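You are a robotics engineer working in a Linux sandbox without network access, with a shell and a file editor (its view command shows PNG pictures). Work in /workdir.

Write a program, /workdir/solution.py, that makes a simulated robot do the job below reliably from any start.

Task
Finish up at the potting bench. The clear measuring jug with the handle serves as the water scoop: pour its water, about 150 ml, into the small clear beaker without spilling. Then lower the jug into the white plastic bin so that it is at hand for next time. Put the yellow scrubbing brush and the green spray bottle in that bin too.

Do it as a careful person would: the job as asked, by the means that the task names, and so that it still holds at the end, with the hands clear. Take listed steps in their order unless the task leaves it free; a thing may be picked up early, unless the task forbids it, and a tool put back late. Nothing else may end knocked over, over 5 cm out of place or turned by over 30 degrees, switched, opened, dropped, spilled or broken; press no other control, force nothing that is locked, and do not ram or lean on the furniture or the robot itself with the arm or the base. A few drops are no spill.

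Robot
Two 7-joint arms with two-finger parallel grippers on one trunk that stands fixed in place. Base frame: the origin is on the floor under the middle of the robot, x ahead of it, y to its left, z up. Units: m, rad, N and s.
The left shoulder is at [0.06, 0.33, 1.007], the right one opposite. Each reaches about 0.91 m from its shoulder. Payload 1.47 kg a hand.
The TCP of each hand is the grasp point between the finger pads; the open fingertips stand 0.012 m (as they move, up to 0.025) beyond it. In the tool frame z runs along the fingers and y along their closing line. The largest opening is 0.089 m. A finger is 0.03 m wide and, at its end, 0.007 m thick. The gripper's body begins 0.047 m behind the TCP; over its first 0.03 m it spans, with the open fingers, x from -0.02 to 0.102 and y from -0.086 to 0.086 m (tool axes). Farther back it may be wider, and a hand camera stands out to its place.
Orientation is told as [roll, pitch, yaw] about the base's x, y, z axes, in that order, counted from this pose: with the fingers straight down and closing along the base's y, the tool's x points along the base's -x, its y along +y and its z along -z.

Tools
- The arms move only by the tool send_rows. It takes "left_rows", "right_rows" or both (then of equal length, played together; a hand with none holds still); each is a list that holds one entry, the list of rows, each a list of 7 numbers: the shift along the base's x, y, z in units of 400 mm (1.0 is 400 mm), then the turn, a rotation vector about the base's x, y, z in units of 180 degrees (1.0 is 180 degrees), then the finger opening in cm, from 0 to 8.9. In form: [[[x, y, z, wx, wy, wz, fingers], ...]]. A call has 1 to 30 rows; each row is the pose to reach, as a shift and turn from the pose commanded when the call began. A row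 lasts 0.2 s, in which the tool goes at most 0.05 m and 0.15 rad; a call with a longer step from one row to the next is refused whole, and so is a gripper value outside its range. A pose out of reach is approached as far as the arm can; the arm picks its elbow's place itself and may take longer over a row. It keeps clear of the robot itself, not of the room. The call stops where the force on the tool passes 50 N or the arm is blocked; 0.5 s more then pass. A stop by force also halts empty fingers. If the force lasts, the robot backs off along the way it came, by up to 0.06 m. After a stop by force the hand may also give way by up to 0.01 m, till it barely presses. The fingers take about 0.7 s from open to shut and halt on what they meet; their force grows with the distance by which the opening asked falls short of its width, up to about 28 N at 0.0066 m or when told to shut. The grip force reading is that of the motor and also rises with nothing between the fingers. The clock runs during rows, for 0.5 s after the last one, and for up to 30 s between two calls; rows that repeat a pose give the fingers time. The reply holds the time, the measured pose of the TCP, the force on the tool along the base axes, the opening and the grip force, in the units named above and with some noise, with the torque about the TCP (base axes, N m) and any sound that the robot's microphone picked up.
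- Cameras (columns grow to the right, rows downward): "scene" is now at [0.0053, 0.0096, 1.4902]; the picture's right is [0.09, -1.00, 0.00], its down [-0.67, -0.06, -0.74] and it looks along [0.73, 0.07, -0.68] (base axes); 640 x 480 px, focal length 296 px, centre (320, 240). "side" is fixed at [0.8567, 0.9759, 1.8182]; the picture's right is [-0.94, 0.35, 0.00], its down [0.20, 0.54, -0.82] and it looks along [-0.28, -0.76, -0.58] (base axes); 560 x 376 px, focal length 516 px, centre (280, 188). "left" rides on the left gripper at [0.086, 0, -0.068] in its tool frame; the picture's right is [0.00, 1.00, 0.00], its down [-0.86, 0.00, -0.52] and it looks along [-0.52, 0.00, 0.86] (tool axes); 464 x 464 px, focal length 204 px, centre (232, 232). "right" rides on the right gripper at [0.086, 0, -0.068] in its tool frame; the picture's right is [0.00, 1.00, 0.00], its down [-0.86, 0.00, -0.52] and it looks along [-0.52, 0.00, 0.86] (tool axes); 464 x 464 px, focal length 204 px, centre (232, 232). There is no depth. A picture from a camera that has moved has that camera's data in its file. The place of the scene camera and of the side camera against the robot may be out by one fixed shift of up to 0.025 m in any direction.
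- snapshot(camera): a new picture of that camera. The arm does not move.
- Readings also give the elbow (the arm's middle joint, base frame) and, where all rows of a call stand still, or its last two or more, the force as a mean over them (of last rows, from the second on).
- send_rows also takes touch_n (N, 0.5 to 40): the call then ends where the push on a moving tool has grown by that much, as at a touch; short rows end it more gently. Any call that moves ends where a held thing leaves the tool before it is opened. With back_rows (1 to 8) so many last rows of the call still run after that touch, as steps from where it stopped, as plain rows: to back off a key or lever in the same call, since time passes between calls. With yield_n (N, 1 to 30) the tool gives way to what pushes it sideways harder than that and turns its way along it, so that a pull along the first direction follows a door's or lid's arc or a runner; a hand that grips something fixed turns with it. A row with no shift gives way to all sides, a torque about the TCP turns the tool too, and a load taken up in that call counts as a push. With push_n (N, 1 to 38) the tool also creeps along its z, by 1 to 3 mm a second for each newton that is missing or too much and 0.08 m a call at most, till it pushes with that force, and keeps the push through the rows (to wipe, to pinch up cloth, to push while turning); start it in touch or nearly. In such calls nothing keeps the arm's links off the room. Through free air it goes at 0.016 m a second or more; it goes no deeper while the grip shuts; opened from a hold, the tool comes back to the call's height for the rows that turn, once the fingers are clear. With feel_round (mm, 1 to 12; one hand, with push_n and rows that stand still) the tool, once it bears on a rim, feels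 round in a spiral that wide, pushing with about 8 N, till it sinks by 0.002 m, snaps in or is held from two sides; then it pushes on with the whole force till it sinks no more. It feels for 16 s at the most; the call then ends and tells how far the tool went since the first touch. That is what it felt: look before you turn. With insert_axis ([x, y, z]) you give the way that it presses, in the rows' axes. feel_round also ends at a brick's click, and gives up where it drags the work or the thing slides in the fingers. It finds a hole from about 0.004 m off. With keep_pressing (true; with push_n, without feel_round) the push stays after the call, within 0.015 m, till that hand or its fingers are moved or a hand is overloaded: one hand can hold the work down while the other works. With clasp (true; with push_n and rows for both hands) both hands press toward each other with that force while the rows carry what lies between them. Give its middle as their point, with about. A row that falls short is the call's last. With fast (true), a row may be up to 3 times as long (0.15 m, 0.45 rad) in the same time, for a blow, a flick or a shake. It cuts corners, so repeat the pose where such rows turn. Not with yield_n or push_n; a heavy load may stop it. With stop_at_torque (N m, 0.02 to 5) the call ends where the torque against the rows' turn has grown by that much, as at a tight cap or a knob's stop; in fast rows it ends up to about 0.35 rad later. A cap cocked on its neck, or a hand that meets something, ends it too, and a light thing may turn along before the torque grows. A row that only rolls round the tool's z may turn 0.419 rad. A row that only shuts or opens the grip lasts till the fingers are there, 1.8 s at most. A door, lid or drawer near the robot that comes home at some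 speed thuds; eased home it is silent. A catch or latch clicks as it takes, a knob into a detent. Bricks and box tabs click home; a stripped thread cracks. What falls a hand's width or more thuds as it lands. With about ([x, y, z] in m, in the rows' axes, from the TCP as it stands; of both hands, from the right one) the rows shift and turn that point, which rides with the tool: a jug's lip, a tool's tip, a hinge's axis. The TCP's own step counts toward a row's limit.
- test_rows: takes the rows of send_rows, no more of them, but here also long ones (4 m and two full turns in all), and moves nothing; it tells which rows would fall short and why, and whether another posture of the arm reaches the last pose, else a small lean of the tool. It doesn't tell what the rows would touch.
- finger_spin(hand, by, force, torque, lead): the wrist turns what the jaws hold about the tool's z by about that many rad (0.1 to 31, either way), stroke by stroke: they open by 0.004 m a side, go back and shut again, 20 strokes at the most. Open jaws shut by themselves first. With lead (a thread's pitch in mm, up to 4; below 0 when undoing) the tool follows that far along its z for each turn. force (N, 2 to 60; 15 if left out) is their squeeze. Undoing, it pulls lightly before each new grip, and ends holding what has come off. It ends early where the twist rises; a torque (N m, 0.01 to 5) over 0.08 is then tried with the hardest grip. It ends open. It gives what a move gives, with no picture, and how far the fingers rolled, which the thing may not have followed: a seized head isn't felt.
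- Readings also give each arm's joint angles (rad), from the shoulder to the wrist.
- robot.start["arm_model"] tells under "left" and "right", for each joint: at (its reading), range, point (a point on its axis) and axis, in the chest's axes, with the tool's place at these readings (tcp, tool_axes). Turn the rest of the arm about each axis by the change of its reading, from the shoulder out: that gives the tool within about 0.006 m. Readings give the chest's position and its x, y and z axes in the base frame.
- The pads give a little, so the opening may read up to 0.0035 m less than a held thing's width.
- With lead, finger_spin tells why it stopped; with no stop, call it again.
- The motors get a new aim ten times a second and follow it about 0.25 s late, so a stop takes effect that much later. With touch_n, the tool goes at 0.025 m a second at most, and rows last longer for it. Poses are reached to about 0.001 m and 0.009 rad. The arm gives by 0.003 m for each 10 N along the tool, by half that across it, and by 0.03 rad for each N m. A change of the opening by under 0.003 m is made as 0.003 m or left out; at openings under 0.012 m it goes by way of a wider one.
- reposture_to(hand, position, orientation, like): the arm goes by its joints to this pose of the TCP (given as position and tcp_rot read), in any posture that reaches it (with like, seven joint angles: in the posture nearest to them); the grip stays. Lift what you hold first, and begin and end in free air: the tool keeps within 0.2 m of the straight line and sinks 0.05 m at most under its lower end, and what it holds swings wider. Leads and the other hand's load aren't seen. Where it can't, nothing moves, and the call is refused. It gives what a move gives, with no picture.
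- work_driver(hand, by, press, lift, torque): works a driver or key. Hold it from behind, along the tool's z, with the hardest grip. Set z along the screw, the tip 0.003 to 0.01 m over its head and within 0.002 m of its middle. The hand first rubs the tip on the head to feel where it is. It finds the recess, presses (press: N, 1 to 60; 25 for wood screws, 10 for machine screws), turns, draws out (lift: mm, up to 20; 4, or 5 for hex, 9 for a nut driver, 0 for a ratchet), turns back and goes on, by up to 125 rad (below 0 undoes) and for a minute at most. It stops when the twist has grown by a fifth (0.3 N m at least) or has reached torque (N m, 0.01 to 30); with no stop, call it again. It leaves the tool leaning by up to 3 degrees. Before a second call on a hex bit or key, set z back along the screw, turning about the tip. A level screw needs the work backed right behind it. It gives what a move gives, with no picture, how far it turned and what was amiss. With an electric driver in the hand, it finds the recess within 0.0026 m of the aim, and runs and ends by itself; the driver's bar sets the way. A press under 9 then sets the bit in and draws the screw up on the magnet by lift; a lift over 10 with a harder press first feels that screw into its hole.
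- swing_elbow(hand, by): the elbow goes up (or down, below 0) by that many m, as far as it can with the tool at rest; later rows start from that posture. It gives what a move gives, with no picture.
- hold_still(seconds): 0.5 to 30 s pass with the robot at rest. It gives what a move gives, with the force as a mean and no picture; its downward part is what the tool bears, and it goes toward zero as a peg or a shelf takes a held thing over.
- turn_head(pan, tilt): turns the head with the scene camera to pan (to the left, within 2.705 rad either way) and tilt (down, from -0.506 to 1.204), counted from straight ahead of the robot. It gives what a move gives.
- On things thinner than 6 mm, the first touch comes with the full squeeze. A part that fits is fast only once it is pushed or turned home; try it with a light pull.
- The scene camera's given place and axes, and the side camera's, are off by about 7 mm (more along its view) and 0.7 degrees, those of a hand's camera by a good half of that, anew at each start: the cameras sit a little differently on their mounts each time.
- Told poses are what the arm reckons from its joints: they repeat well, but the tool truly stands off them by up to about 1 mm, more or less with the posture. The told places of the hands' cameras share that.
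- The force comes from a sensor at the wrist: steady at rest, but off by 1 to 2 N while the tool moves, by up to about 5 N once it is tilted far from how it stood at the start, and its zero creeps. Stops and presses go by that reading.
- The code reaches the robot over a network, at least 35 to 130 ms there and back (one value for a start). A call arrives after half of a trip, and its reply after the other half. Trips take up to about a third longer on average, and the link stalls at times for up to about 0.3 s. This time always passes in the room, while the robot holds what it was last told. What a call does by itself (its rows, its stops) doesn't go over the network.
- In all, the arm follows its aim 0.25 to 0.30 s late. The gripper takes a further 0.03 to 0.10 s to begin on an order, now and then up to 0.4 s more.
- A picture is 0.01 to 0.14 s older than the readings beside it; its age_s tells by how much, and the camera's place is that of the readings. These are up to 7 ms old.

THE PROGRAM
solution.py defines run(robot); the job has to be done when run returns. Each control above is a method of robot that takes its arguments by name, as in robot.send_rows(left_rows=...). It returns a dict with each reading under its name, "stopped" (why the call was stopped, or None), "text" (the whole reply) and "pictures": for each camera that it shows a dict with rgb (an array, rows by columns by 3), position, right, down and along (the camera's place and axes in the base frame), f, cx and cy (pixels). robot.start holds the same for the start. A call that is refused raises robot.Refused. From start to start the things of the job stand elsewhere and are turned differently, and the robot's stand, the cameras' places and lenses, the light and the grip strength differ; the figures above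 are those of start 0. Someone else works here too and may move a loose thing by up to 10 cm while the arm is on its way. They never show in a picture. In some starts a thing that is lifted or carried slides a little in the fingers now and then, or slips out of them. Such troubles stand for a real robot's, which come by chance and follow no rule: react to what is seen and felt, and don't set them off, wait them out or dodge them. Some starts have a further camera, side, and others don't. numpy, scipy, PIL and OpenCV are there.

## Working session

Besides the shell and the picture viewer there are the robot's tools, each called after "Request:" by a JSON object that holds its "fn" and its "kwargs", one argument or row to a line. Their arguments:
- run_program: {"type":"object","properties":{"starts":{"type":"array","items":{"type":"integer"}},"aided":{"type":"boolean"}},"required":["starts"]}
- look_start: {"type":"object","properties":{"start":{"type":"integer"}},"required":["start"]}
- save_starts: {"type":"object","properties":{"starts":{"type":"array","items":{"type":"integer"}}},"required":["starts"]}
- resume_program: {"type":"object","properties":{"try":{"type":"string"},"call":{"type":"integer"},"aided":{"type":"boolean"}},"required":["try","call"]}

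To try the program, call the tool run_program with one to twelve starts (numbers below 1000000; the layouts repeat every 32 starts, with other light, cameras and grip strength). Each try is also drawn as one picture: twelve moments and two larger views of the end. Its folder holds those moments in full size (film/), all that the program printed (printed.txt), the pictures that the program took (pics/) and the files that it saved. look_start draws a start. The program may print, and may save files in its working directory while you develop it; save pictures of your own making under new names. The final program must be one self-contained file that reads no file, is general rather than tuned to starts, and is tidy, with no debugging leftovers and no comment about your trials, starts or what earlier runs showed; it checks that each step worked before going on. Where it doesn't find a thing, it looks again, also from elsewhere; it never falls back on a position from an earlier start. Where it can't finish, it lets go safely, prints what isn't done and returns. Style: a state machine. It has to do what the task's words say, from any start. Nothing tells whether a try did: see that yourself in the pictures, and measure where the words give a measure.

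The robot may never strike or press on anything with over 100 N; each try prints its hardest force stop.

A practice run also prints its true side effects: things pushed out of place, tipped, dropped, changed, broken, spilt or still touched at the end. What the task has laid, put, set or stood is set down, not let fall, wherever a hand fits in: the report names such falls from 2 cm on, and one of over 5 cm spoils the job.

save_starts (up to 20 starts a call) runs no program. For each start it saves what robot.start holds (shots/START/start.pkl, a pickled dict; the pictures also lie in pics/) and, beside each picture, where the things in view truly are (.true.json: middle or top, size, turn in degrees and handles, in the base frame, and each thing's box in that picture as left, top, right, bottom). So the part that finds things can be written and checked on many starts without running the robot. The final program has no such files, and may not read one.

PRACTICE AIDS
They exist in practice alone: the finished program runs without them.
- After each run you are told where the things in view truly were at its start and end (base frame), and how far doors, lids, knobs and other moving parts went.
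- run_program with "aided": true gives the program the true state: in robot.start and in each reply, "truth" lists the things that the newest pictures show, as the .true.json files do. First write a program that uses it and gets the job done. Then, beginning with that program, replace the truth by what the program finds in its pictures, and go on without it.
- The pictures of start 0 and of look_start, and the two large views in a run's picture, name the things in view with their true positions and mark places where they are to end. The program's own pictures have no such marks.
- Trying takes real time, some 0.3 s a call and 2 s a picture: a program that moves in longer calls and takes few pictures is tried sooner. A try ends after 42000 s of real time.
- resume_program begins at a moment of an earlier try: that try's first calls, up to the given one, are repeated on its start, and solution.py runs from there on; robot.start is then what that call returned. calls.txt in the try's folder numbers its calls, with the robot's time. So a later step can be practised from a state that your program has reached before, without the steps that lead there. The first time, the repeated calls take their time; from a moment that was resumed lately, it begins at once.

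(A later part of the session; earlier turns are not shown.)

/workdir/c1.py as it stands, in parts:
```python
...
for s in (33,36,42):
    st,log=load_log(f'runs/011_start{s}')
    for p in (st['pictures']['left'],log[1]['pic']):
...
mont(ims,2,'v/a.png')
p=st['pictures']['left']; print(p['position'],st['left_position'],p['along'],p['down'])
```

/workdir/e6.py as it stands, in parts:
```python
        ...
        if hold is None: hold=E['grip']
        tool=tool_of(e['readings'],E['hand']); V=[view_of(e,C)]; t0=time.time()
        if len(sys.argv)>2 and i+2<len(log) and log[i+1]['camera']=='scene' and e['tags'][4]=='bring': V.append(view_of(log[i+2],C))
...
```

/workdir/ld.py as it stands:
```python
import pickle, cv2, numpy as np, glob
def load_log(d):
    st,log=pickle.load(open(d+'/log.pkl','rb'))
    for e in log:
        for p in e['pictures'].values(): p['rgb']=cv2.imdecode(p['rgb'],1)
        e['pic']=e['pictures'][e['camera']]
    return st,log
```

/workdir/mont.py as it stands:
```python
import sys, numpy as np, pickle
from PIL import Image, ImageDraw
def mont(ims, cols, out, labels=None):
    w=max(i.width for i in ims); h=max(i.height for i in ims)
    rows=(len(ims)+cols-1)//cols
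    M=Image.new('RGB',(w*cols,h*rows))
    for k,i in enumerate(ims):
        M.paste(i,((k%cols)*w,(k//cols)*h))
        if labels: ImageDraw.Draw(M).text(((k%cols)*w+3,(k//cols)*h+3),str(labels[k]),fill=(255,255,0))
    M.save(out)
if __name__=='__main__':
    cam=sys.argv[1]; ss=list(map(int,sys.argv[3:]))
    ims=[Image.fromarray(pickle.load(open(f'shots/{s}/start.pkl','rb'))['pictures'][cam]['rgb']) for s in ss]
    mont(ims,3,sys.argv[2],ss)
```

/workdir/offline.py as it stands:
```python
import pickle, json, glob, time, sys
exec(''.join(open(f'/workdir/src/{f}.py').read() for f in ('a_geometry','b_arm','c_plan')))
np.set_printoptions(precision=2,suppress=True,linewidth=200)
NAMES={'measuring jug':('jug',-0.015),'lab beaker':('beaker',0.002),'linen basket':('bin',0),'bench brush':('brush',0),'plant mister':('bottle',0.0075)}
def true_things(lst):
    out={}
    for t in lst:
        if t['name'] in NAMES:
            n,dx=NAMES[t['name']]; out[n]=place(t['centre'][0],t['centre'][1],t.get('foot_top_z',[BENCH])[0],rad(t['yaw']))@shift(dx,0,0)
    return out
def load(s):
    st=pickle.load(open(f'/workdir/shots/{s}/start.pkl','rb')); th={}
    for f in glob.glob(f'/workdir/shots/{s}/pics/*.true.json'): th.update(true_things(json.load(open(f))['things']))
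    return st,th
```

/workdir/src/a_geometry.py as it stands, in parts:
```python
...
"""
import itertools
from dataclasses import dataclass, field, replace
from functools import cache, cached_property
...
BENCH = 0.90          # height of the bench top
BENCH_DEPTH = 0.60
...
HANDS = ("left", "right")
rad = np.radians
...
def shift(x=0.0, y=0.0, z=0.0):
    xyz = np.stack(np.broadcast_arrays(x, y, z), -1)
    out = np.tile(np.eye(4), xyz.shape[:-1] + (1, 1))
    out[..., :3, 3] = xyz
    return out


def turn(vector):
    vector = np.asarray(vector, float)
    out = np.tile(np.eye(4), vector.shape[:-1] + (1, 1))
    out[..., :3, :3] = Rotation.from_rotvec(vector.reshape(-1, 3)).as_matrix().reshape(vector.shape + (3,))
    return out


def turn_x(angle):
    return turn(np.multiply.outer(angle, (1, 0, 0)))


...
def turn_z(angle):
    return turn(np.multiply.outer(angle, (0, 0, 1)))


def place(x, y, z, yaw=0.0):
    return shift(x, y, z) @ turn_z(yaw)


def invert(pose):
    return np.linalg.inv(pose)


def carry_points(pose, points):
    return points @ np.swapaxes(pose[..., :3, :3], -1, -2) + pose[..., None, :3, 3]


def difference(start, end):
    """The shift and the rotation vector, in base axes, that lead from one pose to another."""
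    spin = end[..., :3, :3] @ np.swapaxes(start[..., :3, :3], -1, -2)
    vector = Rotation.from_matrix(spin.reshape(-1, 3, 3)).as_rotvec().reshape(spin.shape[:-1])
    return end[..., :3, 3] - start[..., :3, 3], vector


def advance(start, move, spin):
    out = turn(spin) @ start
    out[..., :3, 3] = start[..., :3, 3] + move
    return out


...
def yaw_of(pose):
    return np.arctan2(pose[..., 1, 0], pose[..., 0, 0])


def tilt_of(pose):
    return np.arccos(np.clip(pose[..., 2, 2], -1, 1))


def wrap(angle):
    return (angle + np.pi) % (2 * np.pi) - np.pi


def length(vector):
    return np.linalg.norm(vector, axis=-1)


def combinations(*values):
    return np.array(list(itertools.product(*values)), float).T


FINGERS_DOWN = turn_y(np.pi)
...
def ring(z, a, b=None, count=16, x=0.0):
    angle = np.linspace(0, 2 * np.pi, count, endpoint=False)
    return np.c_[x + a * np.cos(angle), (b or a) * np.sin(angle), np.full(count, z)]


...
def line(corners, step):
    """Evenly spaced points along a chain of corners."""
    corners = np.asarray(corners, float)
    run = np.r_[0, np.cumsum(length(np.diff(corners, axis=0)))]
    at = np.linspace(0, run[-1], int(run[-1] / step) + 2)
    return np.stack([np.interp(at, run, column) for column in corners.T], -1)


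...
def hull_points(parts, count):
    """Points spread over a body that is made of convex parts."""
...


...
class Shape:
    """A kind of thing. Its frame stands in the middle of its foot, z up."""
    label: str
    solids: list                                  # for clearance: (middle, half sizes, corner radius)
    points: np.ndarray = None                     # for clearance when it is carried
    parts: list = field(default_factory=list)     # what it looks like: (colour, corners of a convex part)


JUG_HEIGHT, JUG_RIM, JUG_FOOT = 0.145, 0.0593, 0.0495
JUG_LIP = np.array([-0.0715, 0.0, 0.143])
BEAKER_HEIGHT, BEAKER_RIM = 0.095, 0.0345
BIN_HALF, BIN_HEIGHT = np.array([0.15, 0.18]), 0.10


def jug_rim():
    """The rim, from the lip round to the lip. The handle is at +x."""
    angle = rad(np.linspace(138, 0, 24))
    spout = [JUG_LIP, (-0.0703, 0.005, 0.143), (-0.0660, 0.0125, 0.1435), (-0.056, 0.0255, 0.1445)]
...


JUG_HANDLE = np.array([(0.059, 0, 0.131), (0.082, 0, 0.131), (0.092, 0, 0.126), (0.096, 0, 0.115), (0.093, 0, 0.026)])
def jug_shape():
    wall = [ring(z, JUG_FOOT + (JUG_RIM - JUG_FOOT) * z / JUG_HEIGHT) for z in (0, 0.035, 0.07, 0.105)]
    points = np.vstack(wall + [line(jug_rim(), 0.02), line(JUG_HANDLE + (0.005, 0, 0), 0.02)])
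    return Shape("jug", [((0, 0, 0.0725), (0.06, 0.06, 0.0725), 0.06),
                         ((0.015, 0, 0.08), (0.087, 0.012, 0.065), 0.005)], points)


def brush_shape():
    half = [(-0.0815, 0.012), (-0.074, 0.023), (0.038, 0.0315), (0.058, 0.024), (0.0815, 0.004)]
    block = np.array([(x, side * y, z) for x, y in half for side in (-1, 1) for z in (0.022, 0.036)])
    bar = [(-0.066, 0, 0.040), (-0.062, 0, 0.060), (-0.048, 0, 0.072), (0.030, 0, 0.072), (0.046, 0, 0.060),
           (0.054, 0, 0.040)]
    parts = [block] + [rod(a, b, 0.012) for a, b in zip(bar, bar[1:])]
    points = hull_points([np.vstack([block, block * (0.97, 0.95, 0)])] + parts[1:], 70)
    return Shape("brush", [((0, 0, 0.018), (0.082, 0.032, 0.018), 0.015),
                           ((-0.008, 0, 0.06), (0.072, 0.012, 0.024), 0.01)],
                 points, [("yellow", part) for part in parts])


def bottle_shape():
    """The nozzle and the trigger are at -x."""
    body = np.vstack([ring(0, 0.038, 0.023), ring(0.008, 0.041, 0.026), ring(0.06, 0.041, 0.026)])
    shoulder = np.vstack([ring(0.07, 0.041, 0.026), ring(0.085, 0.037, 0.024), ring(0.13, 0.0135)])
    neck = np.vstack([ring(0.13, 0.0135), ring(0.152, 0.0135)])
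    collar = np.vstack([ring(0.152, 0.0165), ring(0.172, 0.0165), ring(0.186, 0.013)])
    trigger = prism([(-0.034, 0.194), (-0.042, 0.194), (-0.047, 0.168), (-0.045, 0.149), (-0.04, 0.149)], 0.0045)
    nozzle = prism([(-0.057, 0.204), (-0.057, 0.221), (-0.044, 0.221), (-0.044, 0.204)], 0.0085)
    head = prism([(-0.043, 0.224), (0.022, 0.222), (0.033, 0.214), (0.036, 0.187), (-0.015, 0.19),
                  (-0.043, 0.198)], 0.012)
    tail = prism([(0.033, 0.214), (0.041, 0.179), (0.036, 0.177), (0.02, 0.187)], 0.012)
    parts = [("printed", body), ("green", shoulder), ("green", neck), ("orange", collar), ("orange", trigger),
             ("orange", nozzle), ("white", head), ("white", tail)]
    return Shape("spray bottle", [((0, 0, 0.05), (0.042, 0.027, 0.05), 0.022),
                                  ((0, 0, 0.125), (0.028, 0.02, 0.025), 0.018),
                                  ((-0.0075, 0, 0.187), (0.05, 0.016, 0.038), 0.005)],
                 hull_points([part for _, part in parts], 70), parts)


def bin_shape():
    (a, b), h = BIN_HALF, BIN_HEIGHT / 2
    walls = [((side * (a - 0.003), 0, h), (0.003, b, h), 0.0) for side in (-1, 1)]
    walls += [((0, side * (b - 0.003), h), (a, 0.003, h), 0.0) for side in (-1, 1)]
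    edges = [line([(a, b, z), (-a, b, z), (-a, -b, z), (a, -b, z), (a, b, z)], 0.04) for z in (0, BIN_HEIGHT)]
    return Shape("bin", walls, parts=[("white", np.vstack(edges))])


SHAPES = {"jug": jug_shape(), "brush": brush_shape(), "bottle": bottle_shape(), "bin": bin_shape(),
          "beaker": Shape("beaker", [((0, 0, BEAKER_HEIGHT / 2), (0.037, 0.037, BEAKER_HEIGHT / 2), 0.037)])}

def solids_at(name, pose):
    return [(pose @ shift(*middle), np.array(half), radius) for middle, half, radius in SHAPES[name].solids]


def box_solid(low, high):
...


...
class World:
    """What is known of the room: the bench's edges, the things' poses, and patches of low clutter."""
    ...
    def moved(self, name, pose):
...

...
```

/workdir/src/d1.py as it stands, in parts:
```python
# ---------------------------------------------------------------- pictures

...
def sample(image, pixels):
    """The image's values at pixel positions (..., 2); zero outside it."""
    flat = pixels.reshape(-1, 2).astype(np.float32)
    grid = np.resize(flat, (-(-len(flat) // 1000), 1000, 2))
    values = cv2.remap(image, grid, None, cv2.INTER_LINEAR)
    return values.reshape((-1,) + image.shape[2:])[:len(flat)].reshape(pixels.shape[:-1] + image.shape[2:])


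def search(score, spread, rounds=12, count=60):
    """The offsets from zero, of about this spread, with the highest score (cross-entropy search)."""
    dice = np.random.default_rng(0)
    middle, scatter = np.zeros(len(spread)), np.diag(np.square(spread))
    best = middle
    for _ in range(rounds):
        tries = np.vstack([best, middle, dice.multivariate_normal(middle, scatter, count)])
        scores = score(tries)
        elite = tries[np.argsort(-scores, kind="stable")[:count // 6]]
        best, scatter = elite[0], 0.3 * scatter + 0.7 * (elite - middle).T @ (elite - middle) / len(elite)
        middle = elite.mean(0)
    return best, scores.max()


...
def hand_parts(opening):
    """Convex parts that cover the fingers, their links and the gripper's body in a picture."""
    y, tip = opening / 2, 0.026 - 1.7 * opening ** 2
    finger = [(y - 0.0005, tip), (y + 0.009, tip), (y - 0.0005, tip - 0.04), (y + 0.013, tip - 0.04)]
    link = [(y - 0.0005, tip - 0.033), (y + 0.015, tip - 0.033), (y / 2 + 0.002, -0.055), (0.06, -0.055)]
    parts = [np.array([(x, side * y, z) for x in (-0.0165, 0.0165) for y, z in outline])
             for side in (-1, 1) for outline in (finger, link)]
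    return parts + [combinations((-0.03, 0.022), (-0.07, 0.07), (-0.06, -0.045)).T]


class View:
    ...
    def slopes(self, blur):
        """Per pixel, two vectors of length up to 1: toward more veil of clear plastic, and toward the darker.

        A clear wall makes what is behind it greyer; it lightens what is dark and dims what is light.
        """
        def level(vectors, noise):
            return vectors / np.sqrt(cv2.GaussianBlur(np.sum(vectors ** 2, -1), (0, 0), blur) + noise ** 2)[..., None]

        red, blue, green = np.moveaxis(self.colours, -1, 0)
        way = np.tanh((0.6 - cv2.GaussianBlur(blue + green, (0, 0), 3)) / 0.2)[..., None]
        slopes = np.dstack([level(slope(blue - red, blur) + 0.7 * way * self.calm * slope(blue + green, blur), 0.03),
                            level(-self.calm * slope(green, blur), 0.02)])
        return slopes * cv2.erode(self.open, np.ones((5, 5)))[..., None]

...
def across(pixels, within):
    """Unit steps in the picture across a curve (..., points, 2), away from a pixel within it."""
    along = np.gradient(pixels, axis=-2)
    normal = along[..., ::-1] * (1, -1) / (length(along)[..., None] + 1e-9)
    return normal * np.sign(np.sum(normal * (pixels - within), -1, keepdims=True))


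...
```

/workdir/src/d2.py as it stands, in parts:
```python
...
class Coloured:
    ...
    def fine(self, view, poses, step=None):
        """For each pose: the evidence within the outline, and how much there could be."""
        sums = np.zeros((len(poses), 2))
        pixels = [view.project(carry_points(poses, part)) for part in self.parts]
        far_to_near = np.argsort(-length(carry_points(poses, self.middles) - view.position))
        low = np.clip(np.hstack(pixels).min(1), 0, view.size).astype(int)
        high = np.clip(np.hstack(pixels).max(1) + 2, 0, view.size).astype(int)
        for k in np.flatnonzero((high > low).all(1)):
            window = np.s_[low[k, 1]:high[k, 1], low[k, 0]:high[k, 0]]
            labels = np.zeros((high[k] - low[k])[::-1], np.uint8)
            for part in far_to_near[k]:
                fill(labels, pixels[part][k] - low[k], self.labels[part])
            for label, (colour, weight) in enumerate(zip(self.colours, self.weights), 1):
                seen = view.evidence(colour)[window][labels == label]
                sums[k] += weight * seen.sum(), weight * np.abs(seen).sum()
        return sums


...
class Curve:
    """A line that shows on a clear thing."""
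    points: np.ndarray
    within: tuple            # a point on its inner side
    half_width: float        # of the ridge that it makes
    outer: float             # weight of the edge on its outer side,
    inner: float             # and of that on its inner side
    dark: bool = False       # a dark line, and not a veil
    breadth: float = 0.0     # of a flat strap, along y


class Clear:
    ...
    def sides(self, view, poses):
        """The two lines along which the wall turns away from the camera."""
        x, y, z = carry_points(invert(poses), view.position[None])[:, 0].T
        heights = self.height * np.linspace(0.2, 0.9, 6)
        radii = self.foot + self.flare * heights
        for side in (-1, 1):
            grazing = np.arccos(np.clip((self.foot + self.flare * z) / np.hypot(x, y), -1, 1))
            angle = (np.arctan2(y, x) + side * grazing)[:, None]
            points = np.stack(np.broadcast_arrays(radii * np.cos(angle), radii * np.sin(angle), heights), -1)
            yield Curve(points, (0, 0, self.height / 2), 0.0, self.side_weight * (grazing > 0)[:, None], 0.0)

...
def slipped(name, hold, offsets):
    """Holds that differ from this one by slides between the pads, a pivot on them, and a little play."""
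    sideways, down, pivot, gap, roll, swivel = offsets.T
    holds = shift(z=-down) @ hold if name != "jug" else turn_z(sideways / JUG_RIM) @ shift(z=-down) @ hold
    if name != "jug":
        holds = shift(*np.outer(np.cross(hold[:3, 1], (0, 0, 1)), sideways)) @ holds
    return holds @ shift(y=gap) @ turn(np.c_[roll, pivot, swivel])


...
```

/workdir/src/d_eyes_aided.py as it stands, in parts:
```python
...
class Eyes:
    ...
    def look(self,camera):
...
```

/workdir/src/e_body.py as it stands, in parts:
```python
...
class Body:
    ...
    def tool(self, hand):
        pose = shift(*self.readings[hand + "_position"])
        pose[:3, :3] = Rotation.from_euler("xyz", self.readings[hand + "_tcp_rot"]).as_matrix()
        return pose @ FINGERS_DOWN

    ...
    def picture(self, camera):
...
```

```bash
cd /workdir && export OMP_NUM_THREADS=1 && python3 - <<'E'
s=open('src/a_geometry.py').read()
s=s.replace('''    label: str
    solids: list''','''    label: str
    height: float
    solids: list''')
s=s.replace('''    parts: list = field(default_factory=list)     # what it looks like: (colour, corners of a convex part)
''','''    parts: list = field(default_factory=list)     # what it looks like: (colour, corners of a convex part)
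    falls: list = field(default_factory=list)     # the attitudes in which it may lie after a fall

    @property
    def middle(self):
        return np.array([[0, 0, self.height / 2]])

    def lying(self):
        """Its poses after a fall, with its middle over the origin."""
        poses = [attitude @ shift(z=-self.height / 2) for attitude in self.falls]
        return [shift(z=-carry_points(pose, self.points)[:, 2].min()) @ pose for pose in poses]
''')
s=s.replace('''    return Shape("jug", [((0, 0, 0.0725), (0.06, 0.06, 0.0725), 0.06),
                         ((0.015, 0, 0.08), (0.087, 0.012, 0.065), 0.005)], points)''','''    solids = [((0, 0, 0.0725), (0.06, 0.06, 0.0725), 0.06), ((0.015, 0, 0.08), (0.087, 0.012, 0.065), 0.005)]
    falls = [turn_x(side * rad(86)) @ turn_z(-side * rad(26)) for side in (-1, 1)]
    return Shape("jug", JUG_HEIGHT, solids, points, [], falls)''')
s=s.replace('''    return Shape("brush", [((0, 0, 0.018), (0.082, 0.032, 0.018), 0.015),
                           ((-0.008, 0, 0.06), (0.072, 0.012, 0.024), 0.01)],
                 points, [("yellow", part) for part in parts])''','''    solids = [((0, 0, 0.018), (0.082, 0.032, 0.018), 0.015), ((-0.008, 0, 0.06), (0.072, 0.012, 0.024), 0.01)]
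    return Shape("brush", 0.084, solids, points, [("yellow", part) for part in parts], turn_x(rad([-110, 110])))''')
a=s.index('    return Shape("spray bottle"'); b=s.index("def bin_shape")
s=s[:a]+'''    solids = [((0, 0, 0.05), (0.042, 0.027, 0.05), 0.022), ((0, 0, 0.125), (0.028, 0.02, 0.025), 0.018),
              ((-0.0075, 0, 0.187), (0.05, 0.016, 0.038), 0.005)]
    points = hull_points([part for _, part in parts], 70)
    return Shape("spray bottle", 0.225, solids, points, parts, turn_x(rad([-95, 95])))


'''+s[b:]
s=s.replace('return Shape("bin", walls, parts=[("white", np.vstack(edges))])','''return Shape("bin", BIN_HEIGHT, walls, np.vstack(edges), [("white", np.vstack(edges))])


def beaker_shape():
    points = np.vstack([ring(0, BEAKER_RIM), ring(BEAKER_HEIGHT, BEAKER_RIM)])
    return Shape("beaker", BEAKER_HEIGHT, [((0, 0, BEAKER_HEIGHT / 2), (0.037, 0.037, BEAKER_HEIGHT / 2), 0.037)], points)''')
a=s.index('SHAPES = {'); b=s.index("def solids_at")
s=s[:a]+'''SHAPES = {"bin": bin_shape(), "brush": brush_shape(), "bottle": bottle_shape(), "jug": jug_shape(),
          "beaker": beaker_shape()}


'''+s[b:]
s=s.replace("import itertools\n","import copy\nimport itertools\n")
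open('src/a_geometry.py','w').write(s)
E
mkdir -p old && mv src/d1.py src/d2.py old/ && cat > src/d_eyes.py <<'E'
# ---------------------------------------------------------------- pictures

# Shades as log(red / green) and log(blue / green), less those of the bench's wood. Gloss makes them paler.
SHADES = {"wood": [(0.03, -0.07), (-0.06, 0.1)], "wall": [(-0.45, 0.07)], "white": [(-0.34, 0.35)],
          "yellow": [(-0.19, -0.48), (-0.23, -0.25), (-0.26, -0.05)], "green": [(-0.97, -0.25), (-0.62, -0.2)],
          "orange": [(0.1, -0.55), (0.14, -1.0), (0.14, -1.5)]}
PALE = {"white": ("white",), "printed": ("white", "yellow", "green", "orange")}
USUAL_WOOD = np.float32([0.43, -0.47, 4.65])


def sample(image, pixels):
    """The image's values at pixel positions (..., 2); zero outside it."""
    flat = pixels.reshape(-1, 2).astype(np.float32)
    values = cv2.remap(image, np.resize(flat, (len(flat) // 1000 + 1, 1000, 2)), None, cv2.INTER_LINEAR)
    return values.reshape((-1,) + image.shape[2:])[:len(flat)].reshape(pixels.shape[:-1] + image.shape[2:])


def blurred(image, blur):
    return cv2.GaussianBlur(image, (0, 0), blur)


def slope(image, blur):
    return (0.5 + 0.5 * blur) * np.dstack(np.gradient(blurred(image, blur))[::-1])


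def fill(image, pixels, value):
    corners = np.round(8 * np.clip(pixels, -3000, 3000)).astype(np.int32)
    cv2.fillConvexPoly(image, cv2.convexHull(corners), value, cv2.LINE_8, 3)


def across(pixels, within):
    """Unit steps in the picture across a curve (..., points, 2), away from a pixel within it."""
    along = np.gradient(pixels, axis=-2)
    normal = along[..., ::-1] * (1, -1) / (length(along)[..., None] + 1e-9)
    return normal * np.sign(np.sum(normal * (pixels - within), -1, keepdims=True))


def bench_grid(xs, ys, z=BENCH):
    return np.stack(np.broadcast_arrays(xs[:, None], ys, z), -1)


def hand_parts(opening):
    """Convex parts that cover the fingers, their links and the gripper's body in a picture."""
    y, tip = opening / 2, 0.026 - 1.7 * opening ** 2
    finger = [(y - 0.0005, tip), (y + 0.009, tip), (y - 0.0005, tip - 0.04), (y + 0.013, tip - 0.04)]
    link = [(y - 0.0005, tip - 0.033), (y + 0.015, tip - 0.033), (y / 2 + 0.002, -0.055), (0.06, -0.055)]
    parts = [np.array([(x, side * y, z) for x in (-0.0165, 0.0165) for y, z in outline])
             for side in (-1, 1) for outline in (finger, link)]
    return parts + [combinations((-0.03, 0.022), (-0.07, 0.07), (-0.06, -0.045)).T]


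@dataclass
class Camera:
    """What has been learnt about a camera."""
    offset: np.ndarray = field(default_factory=lambda: np.zeros(3))     # from its told place, in its own axes
    wood: np.ndarray = None                                             # how it sees the bench


class View:
    """One picture. For a hand's camera, hand is the tool's pose and the opening of the fingers."""

    def __init__(self, picture, camera, hand=None):
        self.camera, self.hand = camera, hand
        self.axes = np.stack([picture[key] for key in ("right", "down", "along")], 1)
        self.told_position = picture["position"]
        self.focal, self.centre = picture["f"], np.array([picture["cx"], picture["cy"]]) - 0.5
        self.size = picture["rgb"].shape[1::-1]
        red, green, blue = np.moveaxis(np.log(blurred(picture["rgb"].astype(np.float32), 0.6) + 4), -1, 0)
        colours = np.dstack([red - green, blue - green, green])
        self.wood = self.wood_in(colours) if camera.wood is None else camera.wood
        self.colours = colours - self.wood
        red, blue, green = np.moveaxis(self.colours, -1, 0)
        self.apart = {name: np.min([np.hypot(red - a, blue - b) for a, b in shades], 0)
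                      for name, shades in SHADES.items()}
        speckle = np.uint8(np.minimum(1000 * length(slope(blue + green, 0.7)), 255))
        self.calm = 1 / (1 + (cv2.medianBlur(speckle, 19)[..., None] / np.float32(20)) ** 2)

    @property
    def position(self):
        return self.told_position + self.axes @ self.camera.offset

    def wood_in(self, colours):
        seen = sample(colours, self.project(bench_grid(np.arange(0.4, 0.9, 0.01), np.arange(-0.6, 0.6, 0.01))))
        seen = seen[(np.abs(seen - USUAL_WOOD) < (0.3, 0.35, 0.7)).all(-1)]
        return np.median(seen, 0) if len(seen) > 200 else USUAL_WOOD

    def project(self, points):
        local = (points - self.position) @ self.axes
        return self.centre + self.focal * local[..., :2] / np.maximum(local[..., 2:], 0.01)

    def mask(self, bodies):
        """1 where the convex bodies (sets of points) show."""
        image = np.zeros(self.size[::-1], np.float32)
        for points in bodies:
            points = points[(points - self.position) @ self.axes[:, 2] > 0.01]
            if len(points) > 2:
                fill(image, self.project(points), 1)
        return image


class Sight:
    """A view made ready for one search: blind where known things are in the way."""

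    def __init__(self, view, world=None, name=None):
        self.view, self.project = view, view.project
        self.evidence, self.slopes = cache(self.evidence), cache(self.slopes)
        things = {other: pose for other, pose in (world.things if world else {}).items() if other != name}
        covers = [carry_points(things[other], part) for other in things.keys() - {"bin"}
                  for _, part in SHAPES[other].parts]
        if view.hand:
            covers += [carry_points(view.hand[0], part) for part in hand_parts(view.hand[1])]
        self.open = 1 - view.mask(covers)
        self.plain = 1.0       # zero before a pale background
        if world:
            ys = np.arange(world.right_end, 1.0, 0.04)
            top = bench_grid(np.arange(world.front, world.wall, 0.04), ys).reshape(-1, 3)
            wall = combinations([world.wall], ys - 0.3, np.linspace(BENCH - 0.1, BENCH + 0.2, 8)).T
            self.plain = view.mask([top, wall])
            if "bin" in things:
                self.plain *= 1 - view.mask([carry_points(things["bin"], SHAPES["bin"].points)])

    def evidence(self, colour):
        """Per pixel: 1 for that colour, -1 for the background, and less for what may stand in front."""
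        apart, names = self.view.apart, PALE.get(colour, (colour,))
        near, others = (np.min([apart[name] for name in apart if (name in names) == own], 0) for own in (True, False))
        own = np.clip(2 * (others - near) / (others + near), -1, 1)
        background = np.minimum(apart["wood"], apart["wall"]) <= others
        evidence = np.where(background | (own > 0), own, 0.3 * own) * self.open
        return np.minimum(evidence, self.plain) if colour in PALE else evidence

    def slopes(self, blur):
        """Per pixel, two vectors of length up to 1: toward more veil of clear plastic, and toward the darker.

        A clear wall makes what is behind it greyer; it lightens what is dark and dims what is light.
        """
        def level(vectors, noise):
            return vectors / np.sqrt(blurred(np.sum(vectors ** 2, -1), blur) + noise ** 2)[..., None]

        (red, blue, green), calm = np.moveaxis(self.view.colours, -1, 0), self.view.calm
        way = np.tanh((0.6 - blurred(blue + green, 3)) / 0.2)[..., None]
        slopes = np.dstack([level(slope(blue - red, blur) + 0.7 * way * calm * slope(blue + green, blur), 0.03),
                            level(-calm * slope(green, blur), 0.02)])
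        return slopes * cv2.erode(self.open, np.ones((5, 5)))[..., None]


# ---------------------------------------------------------------- how well poses fit a picture

COARSE, MIDDLING, FINE = 0.003, 0.0012, 0.0006      # how far an edge may be off and still count, in m


class Coloured:
    """The look of an opaque thing: the colours within its outline."""
    round, tries, enough, least_seen = False, 36, 0.5, 40

    def __init__(self, parts):
        self.colours = list(dict.fromkeys(colour for colour, _ in parts))
        self.parts = [corners for _, corners in parts]
        self.labels = [1 + self.colours.index(colour) for colour, _ in parts]
        self.middles = np.array([corners.mean(0) for corners in self.parts])
        self.weights = [{"white": 0.5, "printed": 0.3}.get(colour, 1.0) for colour in self.colours]
        self.spots = [hull_points([0.8 * part + 0.2 * part.mean(0) for own, part in parts if own == colour],
                                  24 // len(self.colours)) for colour in self.colours]

    def rough(self, sight, poses):
        return sum(weight * sample(sight.evidence(colour), sight.project(carry_points(poses, spots))).sum(1)
                   for colour, weight, spots in zip(self.colours, self.weights, self.spots))

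    def fit(self, sight, poses, _):
        """For each pose: the evidence for it, and how much there could be."""
        sums = np.zeros((len(poses), 2))
        pixels = [sight.project(carry_points(poses, part)) for part in self.parts]
        far_to_near = np.argsort(-length(carry_points(poses, self.middles) - sight.view.position))
        low = np.clip(np.hstack(pixels).min(1), 0, sight.view.size).astype(int)
        high = np.clip(np.hstack(pixels).max(1) + 2, 0, sight.view.size).astype(int)
        for k in np.flatnonzero((high > low).all(1)):
            labels = np.zeros((high[k] - low[k])[::-1], np.uint8)
            for part in far_to_near[k]:
                fill(labels, pixels[part][k] - low[k], self.labels[part])
            for label, (colour, weight) in enumerate(zip(self.colours, self.weights), 1):
                seen = sight.evidence(colour)[low[k, 1]:high[k, 1], low[k, 0]:high[k, 0]][labels == label]
                sums[k] += weight * seen.sum(), weight * np.abs(seen).sum()
        return sums


@dataclass
class Curve:
    """A line that shows on a clear thing."""
    points: np.ndarray
    within: float              # the height of a point on the thing's axis that lies on its inner side
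    outer: float               # the weight of the edge on its outer side,
    inner: float = 0.0         # and of that on its inner side, if it is a ridge
    half_width: float = 0.0    # of the ridge
    breadth: float = 0.0       # of a flat strap, along y
    dark: bool = False         # a dark line, and not a veil
    upright: bool = False      # only there while the thing is upright


class Clear:
    """The look of a clear, round vessel: its edges."""
    round, tries, enough, least_seen = True, 150, 0.27, 30

    def __init__(self, foot, rim, height, side_weight, curves):
        self.foot, self.flare, self.height = foot, (rim - foot) / height, height
        self.curves, self.side_weight = curves, side_weight

    def sides(self, sight, poses):
        """The two lines along which the wall turns away from the camera."""
        x, y, z = carry_points(invert(poses), sight.view.position[None])[:, 0].T
        heights = self.height * np.linspace(0.2, 0.9, 6)
        radii = self.foot + self.flare * heights
        grazing = np.arccos(np.clip((self.foot + self.flare * z) / np.hypot(x, y), -1, 1))[:, None]
        for angle in np.arctan2(y, x)[:, None] + [-grazing, grazing]:
            points = np.stack(np.broadcast_arrays(radii * np.cos(angle), radii * np.sin(angle), heights), -1)
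            yield Curve(points, self.height / 2, self.side_weight * (grazing > 0))

    def rough(self, sight, poses):
        return self.fit(sight, poses, COARSE)[:, 0]

    def fit(self, sight, poses, leeway):
        """For each pose: the evidence for it, and how much there could be."""
        view = sight.view
        distance = length(carry_points(poses, np.array([[0, 0, self.height]])).mean((0, 1)) - view.position)
        blur = 0.7 * 1.7 ** round(np.log(np.clip(leeway * view.focal / distance / 0.7, 1, 14)) / np.log(1.7))
        sums = np.zeros((len(poses), 2))
        for curve in [*self.curves, *self.sides(sight, poses)]:
            if curve.upright and tilt_of(poses).mean() > rad(15):
                continue
            points = carry_points(poses, curve.points)
            pixels = view.project(points)
            normal = across(pixels, view.project(carry_points(poses, np.array([[0, 0, curve.within]]))))
            reach = np.hypot(0.9 + 0.6 * blur, curve.half_width * view.focal / length(points - view.position))
            if curve.breadth:
                edge = view.project(carry_points(poses, curve.points + (0, curve.breadth / 2, 0)))
                reach = np.maximum(reach, np.abs(np.sum((edge - pixels) * normal, -1)))
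            edges = [(reach, -curve.outer), (-reach, curve.inner)] if curve.inner else [(0 * reach, -curve.outer)]
            for step, weight in edges:
                seen = sample(sight.slopes(blur), pixels + step[..., None] * normal)
                sums[:, 0] += (weight * np.sum((seen[..., 2:] if curve.dark else seen[..., :2]) * normal, -1)).sum(1)
            sums[:, 1] += ((curve.outer + curve.inner) * sample(sight.open, pixels)).sum(1)
        return sums


LOOKS = {name: Coloured(shape.parts) for name, shape in SHAPES.items() if shape.parts}
LOOKS["jug"] = Clear(JUG_FOOT, JUG_RIM, JUG_HEIGHT, 0.5, [
    Curve(line(jug_rim(), 0.008) - (0, 0, 0.001), JUG_HEIGHT, 1.0, 0.6, 0.0014),
    Curve(line(JUG_HANDLE, 0.01), 0.07, 1.0, 1.0, 0.004, breadth=0.02),
    Curve(ring(0.0, JUG_FOOT, count=20), 0.0, 0.5),
    Curve(ring(0.026, 0.0502, count=20), 0.026, 0.8, upright=True)])      # the water
LOOKS["beaker"] = Clear(0.034, 0.034, BEAKER_HEIGHT, 1.0, [
    Curve(ring(BEAKER_HEIGHT - 0.001, 0.034, count=30), BEAKER_HEIGHT, 1.0, 1.0, 0.0008, dark=True),
    Curve(ring(0.0, 0.034, count=16), 0.0, 0.7)])


# ---------------------------------------------------------------- finding things

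def search(score, spread, rounds, count):
    """The offsets from zero, of about this spread, with the highest score (cross-entropy search)."""
    dice = np.random.default_rng(0)
    best = middle = np.zeros(len(spread))
    scatter = np.diag(np.square(spread))
    for _ in range(rounds):
        tries = np.vstack([best, middle, dice.multivariate_normal(middle, scatter, count)])
        elite = tries[np.argsort(-score(tries), kind="stable")[:count // 6]]
        best, scatter = elite[0], 0.3 * scatter + 0.7 * (elite - middle).T @ (elite - middle) / len(elite)
        middle = elite.mean(0)
    return best


def mount_offset(views):
    """How far a hand's camera is off its told place, from the outline of the open, black fingertips."""
    def contrast(offsets):
        total = -2 * np.sum((offsets / 0.02) ** 2, 1)
        for view, side in itertools.product(views, (-1, 1)):
            (tool, opening), bright = view.hand, np.exp(view.colours[..., 2])
            y, tip = opening / 2 + 0.0005, 0.0105
            outline = line([(0.015, y + 0.007, -0.004), (0.015, y + 0.007, tip), (0.015, y, tip), (-0.015, y, tip),
                            (-0.015, y, -0.012)], 0.0015)
            points = carry_points(tool, np.vstack([outline, (0.005, y + 0.003, 0.0)]) * (1, side, 1))
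            pixels = view.project(points - (offsets @ view.axes.T)[:, None])
            edge, normal = pixels[:, :-1], across(pixels[:, :-1], pixels[:, -1:])
            for reach in (1.0, 3.5):
                step = sample(bright, edge + reach * normal) - sample(bright, edge - reach * normal)
                total += np.tanh(step).sum(1) * (sample(bright, pixels[:, -1]) < 0.5)
        return total
    return search(contrast, (0.003, 0.003, 0.004), 16, 200)


def grid(xs, ys, yaws=(0.0,)):
    x, y, yaw = combinations(xs, ys, yaws)
    return place(x, y, BENCH, yaw)


class Finder:
    """Fits one thing to a set of views."""

    def __init__(self, name, views, world):
        self.name, self.shape, self.look, self.world = name, SHAPES[name], LOOKS[name], world
        self.sights = [Sight(view, world, name) for view in views]

    def score(self, poses, leeway=FINE):
        return sum(self.look.fit(sight, poses, leeway)[:, 0] for sight in self.sights)

    def sums(self, pose):
        """The evidence for the pose, and how much there could be, in the two views that show it best."""
        sums = np.array([self.look.fit(sight, pose[None], FINE)[0] for sight in self.sights])
        return sums[np.argsort(-sums[:, 0])[:2]].sum(0)

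    def quality(self, pose):
        evidence, possible = self.sums(pose)
        return evidence / max(possible, self.look.least_seen)

    def shows(self, pose):
        return self.quality(pose) > self.look.enough

    def nudged(self, pose, offsets):
        """The pose shifted, and turned about the thing's middle, by each of the offsets (count, 6)."""
        return advance(pose @ shift(*self.shape.middle[0]), offsets[:, :3], offsets[:, 3:]) @ shift(*-self.shape.middle[0])

    def settle(self, pose, distance, leeway, rounds):
        """The best pose about this far from the given one. A standing thing stays on its foot."""
        fallen = tilt_of(pose) > rad(15)
        spread = distance * np.array([1, 1, 0.5 * fallen, 12 * fallen, 12 * fallen, 2.5 / np.ptp(self.shape.points[:, 0])])
        worth = 0.0005 * self.sums(pose)[1]

        def score(offsets):
            return self.score(self.nudged(pose, offsets), leeway) - worth * length(offsets / (spread + 1e-9))

        return self.nudged(pose, search(score, spread, rounds * (1 + fallen), self.look.tries)[None])[0]

    def near(self, pose):
        return self.settle(self.settle(pose, 0.005, MIDDLING, 5), 0.002, FINE, 6)

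    def likeliest(self, poses, count):
        scores = np.concatenate([sum(self.look.rough(sight, part) for sight in self.sights)
                                 for part in np.array_split(poses, len(poses) // 2000 + 1)])
        return poses[np.argsort(-scores)[:count]]

    def among(self, low, high, attitude=np.eye(4)):
        """The best pose with this attitude, turned any way, between two corners of a patch of the bench."""
        low = np.maximum(low, (self.world.front, self.world.right_end))
        high = np.maximum(np.minimum(high, (self.world.wall, 1.0)), low + 0.01)
        if self.look.round and tilt_of(attitude) == 0:
            spots = self.likeliest(grid(*map(np.arange, low, high, (0.007, 0.007))), 30)
            spots = (spots[:, None] @ shift(*combinations(*[np.linspace(-0.003, 0.003, 5)] * 2))).reshape(-1, 4, 4)
            spots = spots[np.argsort(-self.score(spots))[:12]]
            poses = (spots[:, None] @ turn_z(rad(np.arange(0, 360, 10)))).reshape(-1, 4, 4)
        else:
            poses = grid(*map(np.arange, low, high, (0.018, 0.018)), rad(np.arange(0, 360, 20))) @ attitude
        poses = self.likeliest(poses, 200)
        poses = poses[np.argsort(-self.score(poses, MIDDLING))]
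        tries = []
        while len(poses) and len(tries) < 4:
            tries.append(self.settle(poses[0], 0.005, MIDDLING, 4))
            move, spin = difference(poses[0], poses)
            poses = poses[(length(move) > 0.03) | (length(spin) > 0.5)]
        return self.near(tries[np.argmax(self.score(np.array(tries)))])

    def around(self, pose, reach=0.13):
        """The thing where it was, unless it clearly fits better somewhere close by. None if it doesn't show."""
        here = self.near(pose)
        middle = carry_points(pose, self.shape.middle)[0, :2]
        attitudes = self.shape.lying() if tilt_of(pose) > rad(15) else [np.eye(4)]
        there = self.better(here, [self.among(middle - reach, middle + reach, attitude) for attitude in attitudes])
        return there if self.shows(there) else None

    def anywhere(self, may_lie):
        low, high = (-1, -1), (2, 0.7)
        pose = self.among(low, high)
        if may_lie and self.quality(pose) < 1.6 * self.look.enough:
            pose = self.better(pose, [self.among(low, high, attitude) for attitude in self.shape.lying()])
        return pose if self.shows(pose) else None

    def better(self, pose, rivals):
        """The best of the rivals if it is clearly better than the pose, else the pose."""
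        scores = [self.score(each[None])[0] for each in (pose, *rivals)]
        scores[0] += 0.08 * abs(scores[0])
        return (pose, *rivals)[np.argmax(scores)]

    def slipped(self, hold, offsets):
        """Holds that differ from this one by slides between the pads, a pivot on them, and a little play."""
        sideways, down, pivot, gap, roll, swivel = offsets.T
        if self.look.round:
            slide = turn_z(sideways / JUG_RIM)
        else:
            slide = shift(*np.outer(np.cross(hold[:3, 1], (0, 0, 1)), sideways))
        return slide @ shift(z=down) @ hold @ shift(y=gap) @ turn(np.c_[roll, pivot, swivel])

    def hold_in(self, tool, hold):
        """How the thing sits in the fingers: the given hold, unless another one clearly fits better."""
        play = np.array([0.006, 0.012, 0.13, 0.001, 0.02, 0.02])
        worth = 0.01 * self.sums(tool @ invert(hold))[1]

        def score(offsets, leeway=FINE, stiffness=1.0):
            return (self.score(tool @ invert(self.slipped(hold, offsets)), leeway)
                    - stiffness * worth * np.sum((offsets / play) ** 2, 1))

        def close_in(offsets, spread, rounds, *how):
            return offsets + search(lambda more: score(offsets + more, *how), spread * play, rounds, self.look.tries)

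        same = close_in(np.zeros(6), 0.1, 6, FINE, np.array(20.0))
        other = close_in(close_in(close_in(np.zeros(6), 1.0, 6, COARSE), 0.3, 6, MIDDLING), 0.15, 8)
        self.gain = np.diff(score(np.array([same, other])))[0] / (worth + 1e-9)
        return self.slipped(hold, other[None])[0] if self.gain > self.look.clear_gain else hold


def find_bench(views):
    """The bench's front edge and right end, from where wood shows at its height."""
    xs, ys = np.arange(0.15, 1.15, 0.004), np.arange(-1.0, 0.6, 0.01)
    wood = sum(sample(Sight(view).evidence("wood"), view.project(bench_grid(xs, ys))) for view in views)
    deep = round(BENCH_DEPTH / 0.004)
    first = np.argmax(np.convolve(wood[:, ys > -0.5].sum(1), np.ones(deep), "valid"))
    end = np.argmin(np.cumsum(wood[first:first + deep].sum(0)))
    return xs[first], min(ys[end], -0.5)


def find_clutter(views, world):
    """Low boxes over the patches of the bench where no wood shows and no known thing is."""
    xs, ys = np.arange(world.front + 0.02, world.wall - 0.02, 0.01), np.arange(world.right_end + 0.03, 0.9, 0.01)
    seen = []
    for view in views:
        known = view.mask([carry_points(pose, SHAPES[name].points) for name, pose in world.things.items()])
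        evidence = Sight(view).evidence("wood") * (1 - cv2.dilate(known, np.ones((7, 7))))
        seen.append(sample(evidence, view.project(bench_grid(xs, ys))))
    covered = (np.min(seen, 0) < -0.1) & (np.max(seen, 0) < 0.5)
    patches, _ = ndimage.label(ndimage.binary_opening(ndimage.binary_closing(covered), np.ones((5, 5))))
    return [box_solid((xs[x][0] - 0.025, ys[y][0] - 0.025, BENCH), (xs[x][-1] + 0.025, ys[y][-1] + 0.025, BENCH + 0.04))
            for x, y in ndimage.find_objects(patches)]


def scene_offset(view, world):
    """How far the head's camera is off its told place, from the things that the hands' cameras have found."""
    finders = [Finder(name, [view], world) for name in world.things]
    possible = [max(finder.sums(world.things[finder.name])[1], finder.look.least_seen) for finder in finders]

    def score(offsets):
        back = shift(*-(offsets @ view.axes.T).T)
        return sum(finder.score(back @ world.things[finder.name], MIDDLING) / most
                   for finder, most in zip(finders, possible))
    return view.camera.offset + search(score, (0.012, 0.012, 0.012), 12, 48)
E
python3 - <<'E'
s=open('/workdir/src/d_eyes.py').read()
s=s.replace("round, tries, enough, least_seen = False, 36, 0.5, 40","round, tries, enough, least_seen, clear_gain = False, 36, 0.5, 40, 3")
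s=s.replace("round, tries, enough, least_seen = True, 150, 0.27, 30","round, tries, enough, least_seen, clear_gain = True, 150, 0.27, 30, 8")
open('/workdir/src/d_eyes.py','w').write(s)
E
cat > dv.py <<'E'
from offline import *
from ld import *
from PIL import Image
from mont import mont
exec(open('/workdir/src/d_eyes.py').read())
def tool_of(r,hand):
    pose = shift(*r[hand + "_position"]); pose[:3, :3] = Rotation.from_euler("xyz", r[hand + "_tcp_rot"]).as_matrix()
    return pose @ FINGERS_DOWN
RUNS=[f'runs/011_start{s}' for s in (33,34,35,36,37,38,39,40,42,43,50,60)]
def view_of(e,C):
    c=e['camera']; return View(e['pic'],C[c],None if c=='scene' else (tool_of(e['readings'],c),e['readings'][c+'_width']))
def cams(st,log):
    C={c:Camera() for c in ('scene',)+HANDS}
    for c in C:
        v=view_of([e for e in log if e['camera']==c][0],C); C[c].wood=v.wood
        if c!='scene': C[c].offset=mount_offset([v,View(st['pictures'][c],C[c],(tool_of(st,c),st[c+'_width']))])
    return C
def err(name,P,T):
    if P is None: return 'None'
    d=(P-T)[:2,3]*1000; y=np.degrees(wrap(yaw_of(P)-yaw_of(T)))
    if name=='bin': y=(y+90)%180-90
    return ','.join(f'{v:.0f}' for v in ([*d] if name=='beaker' else [*d,y]))
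def all_truth(es):
    th={}
    for e in es: th.update(true_things(e['truth']))
    return th
def first_survey(V,show=None):
    w=World(*find_bench(V[1:]),{},[])
    for n in SHAPES:
        F=Finder(n,V[1:],w); P=F.anywhere(False)
        if P is not None: w=w.moved(n,P)
        if show: print(n[:3],err(n,P,show[n]),'' if P is None else f'q{F.quality(P):.2f}',end=' | ')
    V[0].camera.offset=scene_offset(V[0],w)
    for n in SHAPES:
        F=Finder(n,V,w); P=F.near(w.things[n]) if n in w.things else F.anywhere(False)
        if P is not None: w=w.moved(n,P)
    return replace(w,clutter=find_clutter(V[1:],w))
E
cat > e1.py <<'E'
from dv import *
out={}
for d in RUNS:
    st,log=load_log(d); C=cams(st,log); V=[view_of(e,C) for e in log[:3]]; th=all_truth(log[:3]); t=time.time()
    print(d[-2:],end=' '); w=first_survey(V,th); out[d]=(C,w)
    print('\n    ',f'front {w.front:.3f} end {w.right_end:.2f}',(C['scene'].offset*1000).round(),[err(n,w.things.get(n),th[n]) for n in SHAPES],[(c[0][:2,3].round(2).tolist(),(2*c[1][:2]).round(2).tolist()) for c in w.clutter],[t['centre'][:2] for t in log[0]['truth']+log[1]['truth'] if 'moss' in t['name']][:1],round(time.time()-t,1))
pickle.dump({d:({c:vars(k) for c,k in C.items()},vars(w)) for d,(C,w) in out.items()},open('v/cal.pkl','wb'))
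E
python3 e1.py
```

```text
33 bin 4,-3,-0 q0.98 | bru 2,-3,-0 q0.96 | bot 4,-1,-0 q0.84 | jug 2,-1,1 q0.58 | bea 2,-0 q0.64 | 
     front 0.398 end -0.66 [-13.   8.   3.] ['4,-3,-0', '3,-4,-1', '4,-1,-0', '2,-1,1', '2,0'] [([0.69, 0.63], [0.22, 0.28])] [] 4.3
34 bin 2,1,-0 q0.97 | bru -1,-0,0 q0.98 | bot -0,-1,-1 q0.81 | jug 0,1,1 q0.65 | bea -2,1 q0.56 | 
     front 0.346 end -0.66 [16. 17.  9.] ['3,-0,-0', '-1,-0,0', '-0,-1,-2', '1,1,1', '-2,1'] [([0.64, 0.63], [0.22, 0.28])] [] 4.2
35 bin 0,-3,-0 q0.98 | bru -3,-2,-1 q0.99 | bot 2,-2,2 q0.84 | jug 0,-1,0 q0.51 | bea -1,0 q0.49 | 
     front 0.294 end -0.71 [11.  8. 17.] ['1,-3,-0', '-2,-2,-1', '2,-2,2', '0,-0,1', '-1,0'] [([0.58, 0.57], [0.21, 0.27])] [] 4.3
36 bin 1,-8,-0 q0.98 | bru -2,-3,-1 q0.97 | bot 1,-4,-0 q0.80 | jug 1,-5,1 q0.44 | bea -2,-3 q0.52 | 
     front 0.390 end -0.66 [18.  9. 23.] ['1,-6,0', '-0,-3,-0', '1,-4,-0', '0,-4,-0', '-2,-4'] [([0.69, 0.64], [0.21, 0.24])] [] 4.1
37 bin 2,-4,-0 q0.99 | bru -3,-3,-1 q1.00 | bot 3,-1,0 q0.80 | jug -0,-1,1 q0.40 | bea -1,-3 q0.50 | 
     front 0.294 end -1.00 [-7. 19. 10.] ['3,-4,-0', '1,-6,-1', '3,0,-1', '-1,-2,0', '-1,-3'] [([0.61, 0.8], [0.33, 0.12]), ([0.58, 0.36], [0.21, 0.28])] [[0.568, 0.35]] 4.3
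38 bin 3,-1,0 q0.97 | bru -2,-2,0 q0.99 | bot -6,-1,-0 q0.71 | jug 1,-1,2 q0.45 | bea -1,-0 q0.48 | 
     front 0.338 end -0.65 [-3. 24. -6.] ['3,-2,-0', '-1,-2,-0', '-6,-1,-0', '1,-2,1', '-2,-0'] [([0.64, 0.63], [0.21, 0.27]), ([0.86, -0.54], [0.12, 0.12])] [] 4.1
39 bin 3,-4,-1 q0.99 | bru 1,-4,0 q0.99 | bot 6,-6,-3 q0.91 | jug None  | bea 0,-2 q0.47 | 
     front 0.386 end -0.66 [-3. 19. 23.] ['4,-3,0', '4,-3,0', '-3,-4,3', '-8,-3,-2', '0,-2'] [([0.71, 0.63], [0.21, 0.24])] [] 5.3
40 bin 2,-2,-1 q0.96 | bru -0,-0,0 q0.98 | bot 4,2,2 q0.83 | jug -1,3,-2 q0.41 | bea -1,1 q0.52 | 
     front 0.346 end -0.66 [-11.  -1.  10.] ['1,-2,-1', '-1,-0,-0', '5,2,3', '-0,3,-2', '-1,2'] [([0.64, 0.63], [0.21, 0.28])] [] 3.9
42 bin 2,2,0 q0.98 | bru -3,1,-0 q1.00 | bot 1,4,2 q0.82 | jug 2,1,-2 q0.34 | bea 0,4 q0.46 | 
     front 0.346 end -0.65 [2. 9. 3.] ['3,1,1', '-1,-2,-1', '1,4,2', '1,2,-1', '1,3'] [([0.65, 0.63], [0.21, 0.27])] [] 4.1
43 bin 7,-3,0 q0.99 | bru 3,-2,-1 q1.00 | bot None  | jug 2,1,-2 q0.40 | bea 1,0 q0.47 | 
     front 0.390 end -0.66 [-9.  4.  9.] ['7,-5,1', '3,-2,-1', '3,-3,-4', '2,-3,0', '1,0'] [([0.71, 0.61], [0.21, 0.27])] [] 4.7
50 bin 2,-2,-0 q0.96 | bru -4,0,-0 q0.98 | bot 5,2,2 q0.87 | jug 1,1,4 q0.43 | bea -2,1 q0.45 | 
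     front 0.342 end -0.65 [-21.  22.   5.] ['3,-2,-0', '-3,0,-0', '5,2,2', '1,1,3', '-2,1'] [([0.64, 0.63], [0.21, 0.28])] [] 5.2
60 bin 8,-0,-0 q0.99 | bru 2,-1,0 q0.97 | bot 3,2,-1 q0.78 | jug -1,-1,2 q0.41 | bea 2,1 q0.39 | 
     front 0.398 end -0.65 [ -1. -11.   1.] ['8,-0,-0', '2,-0,-0', '3,2,-1', '-0,0,-1', '2,1'] [([0.69, 0.62], [0.21, 0.27])] [] 4.9
```

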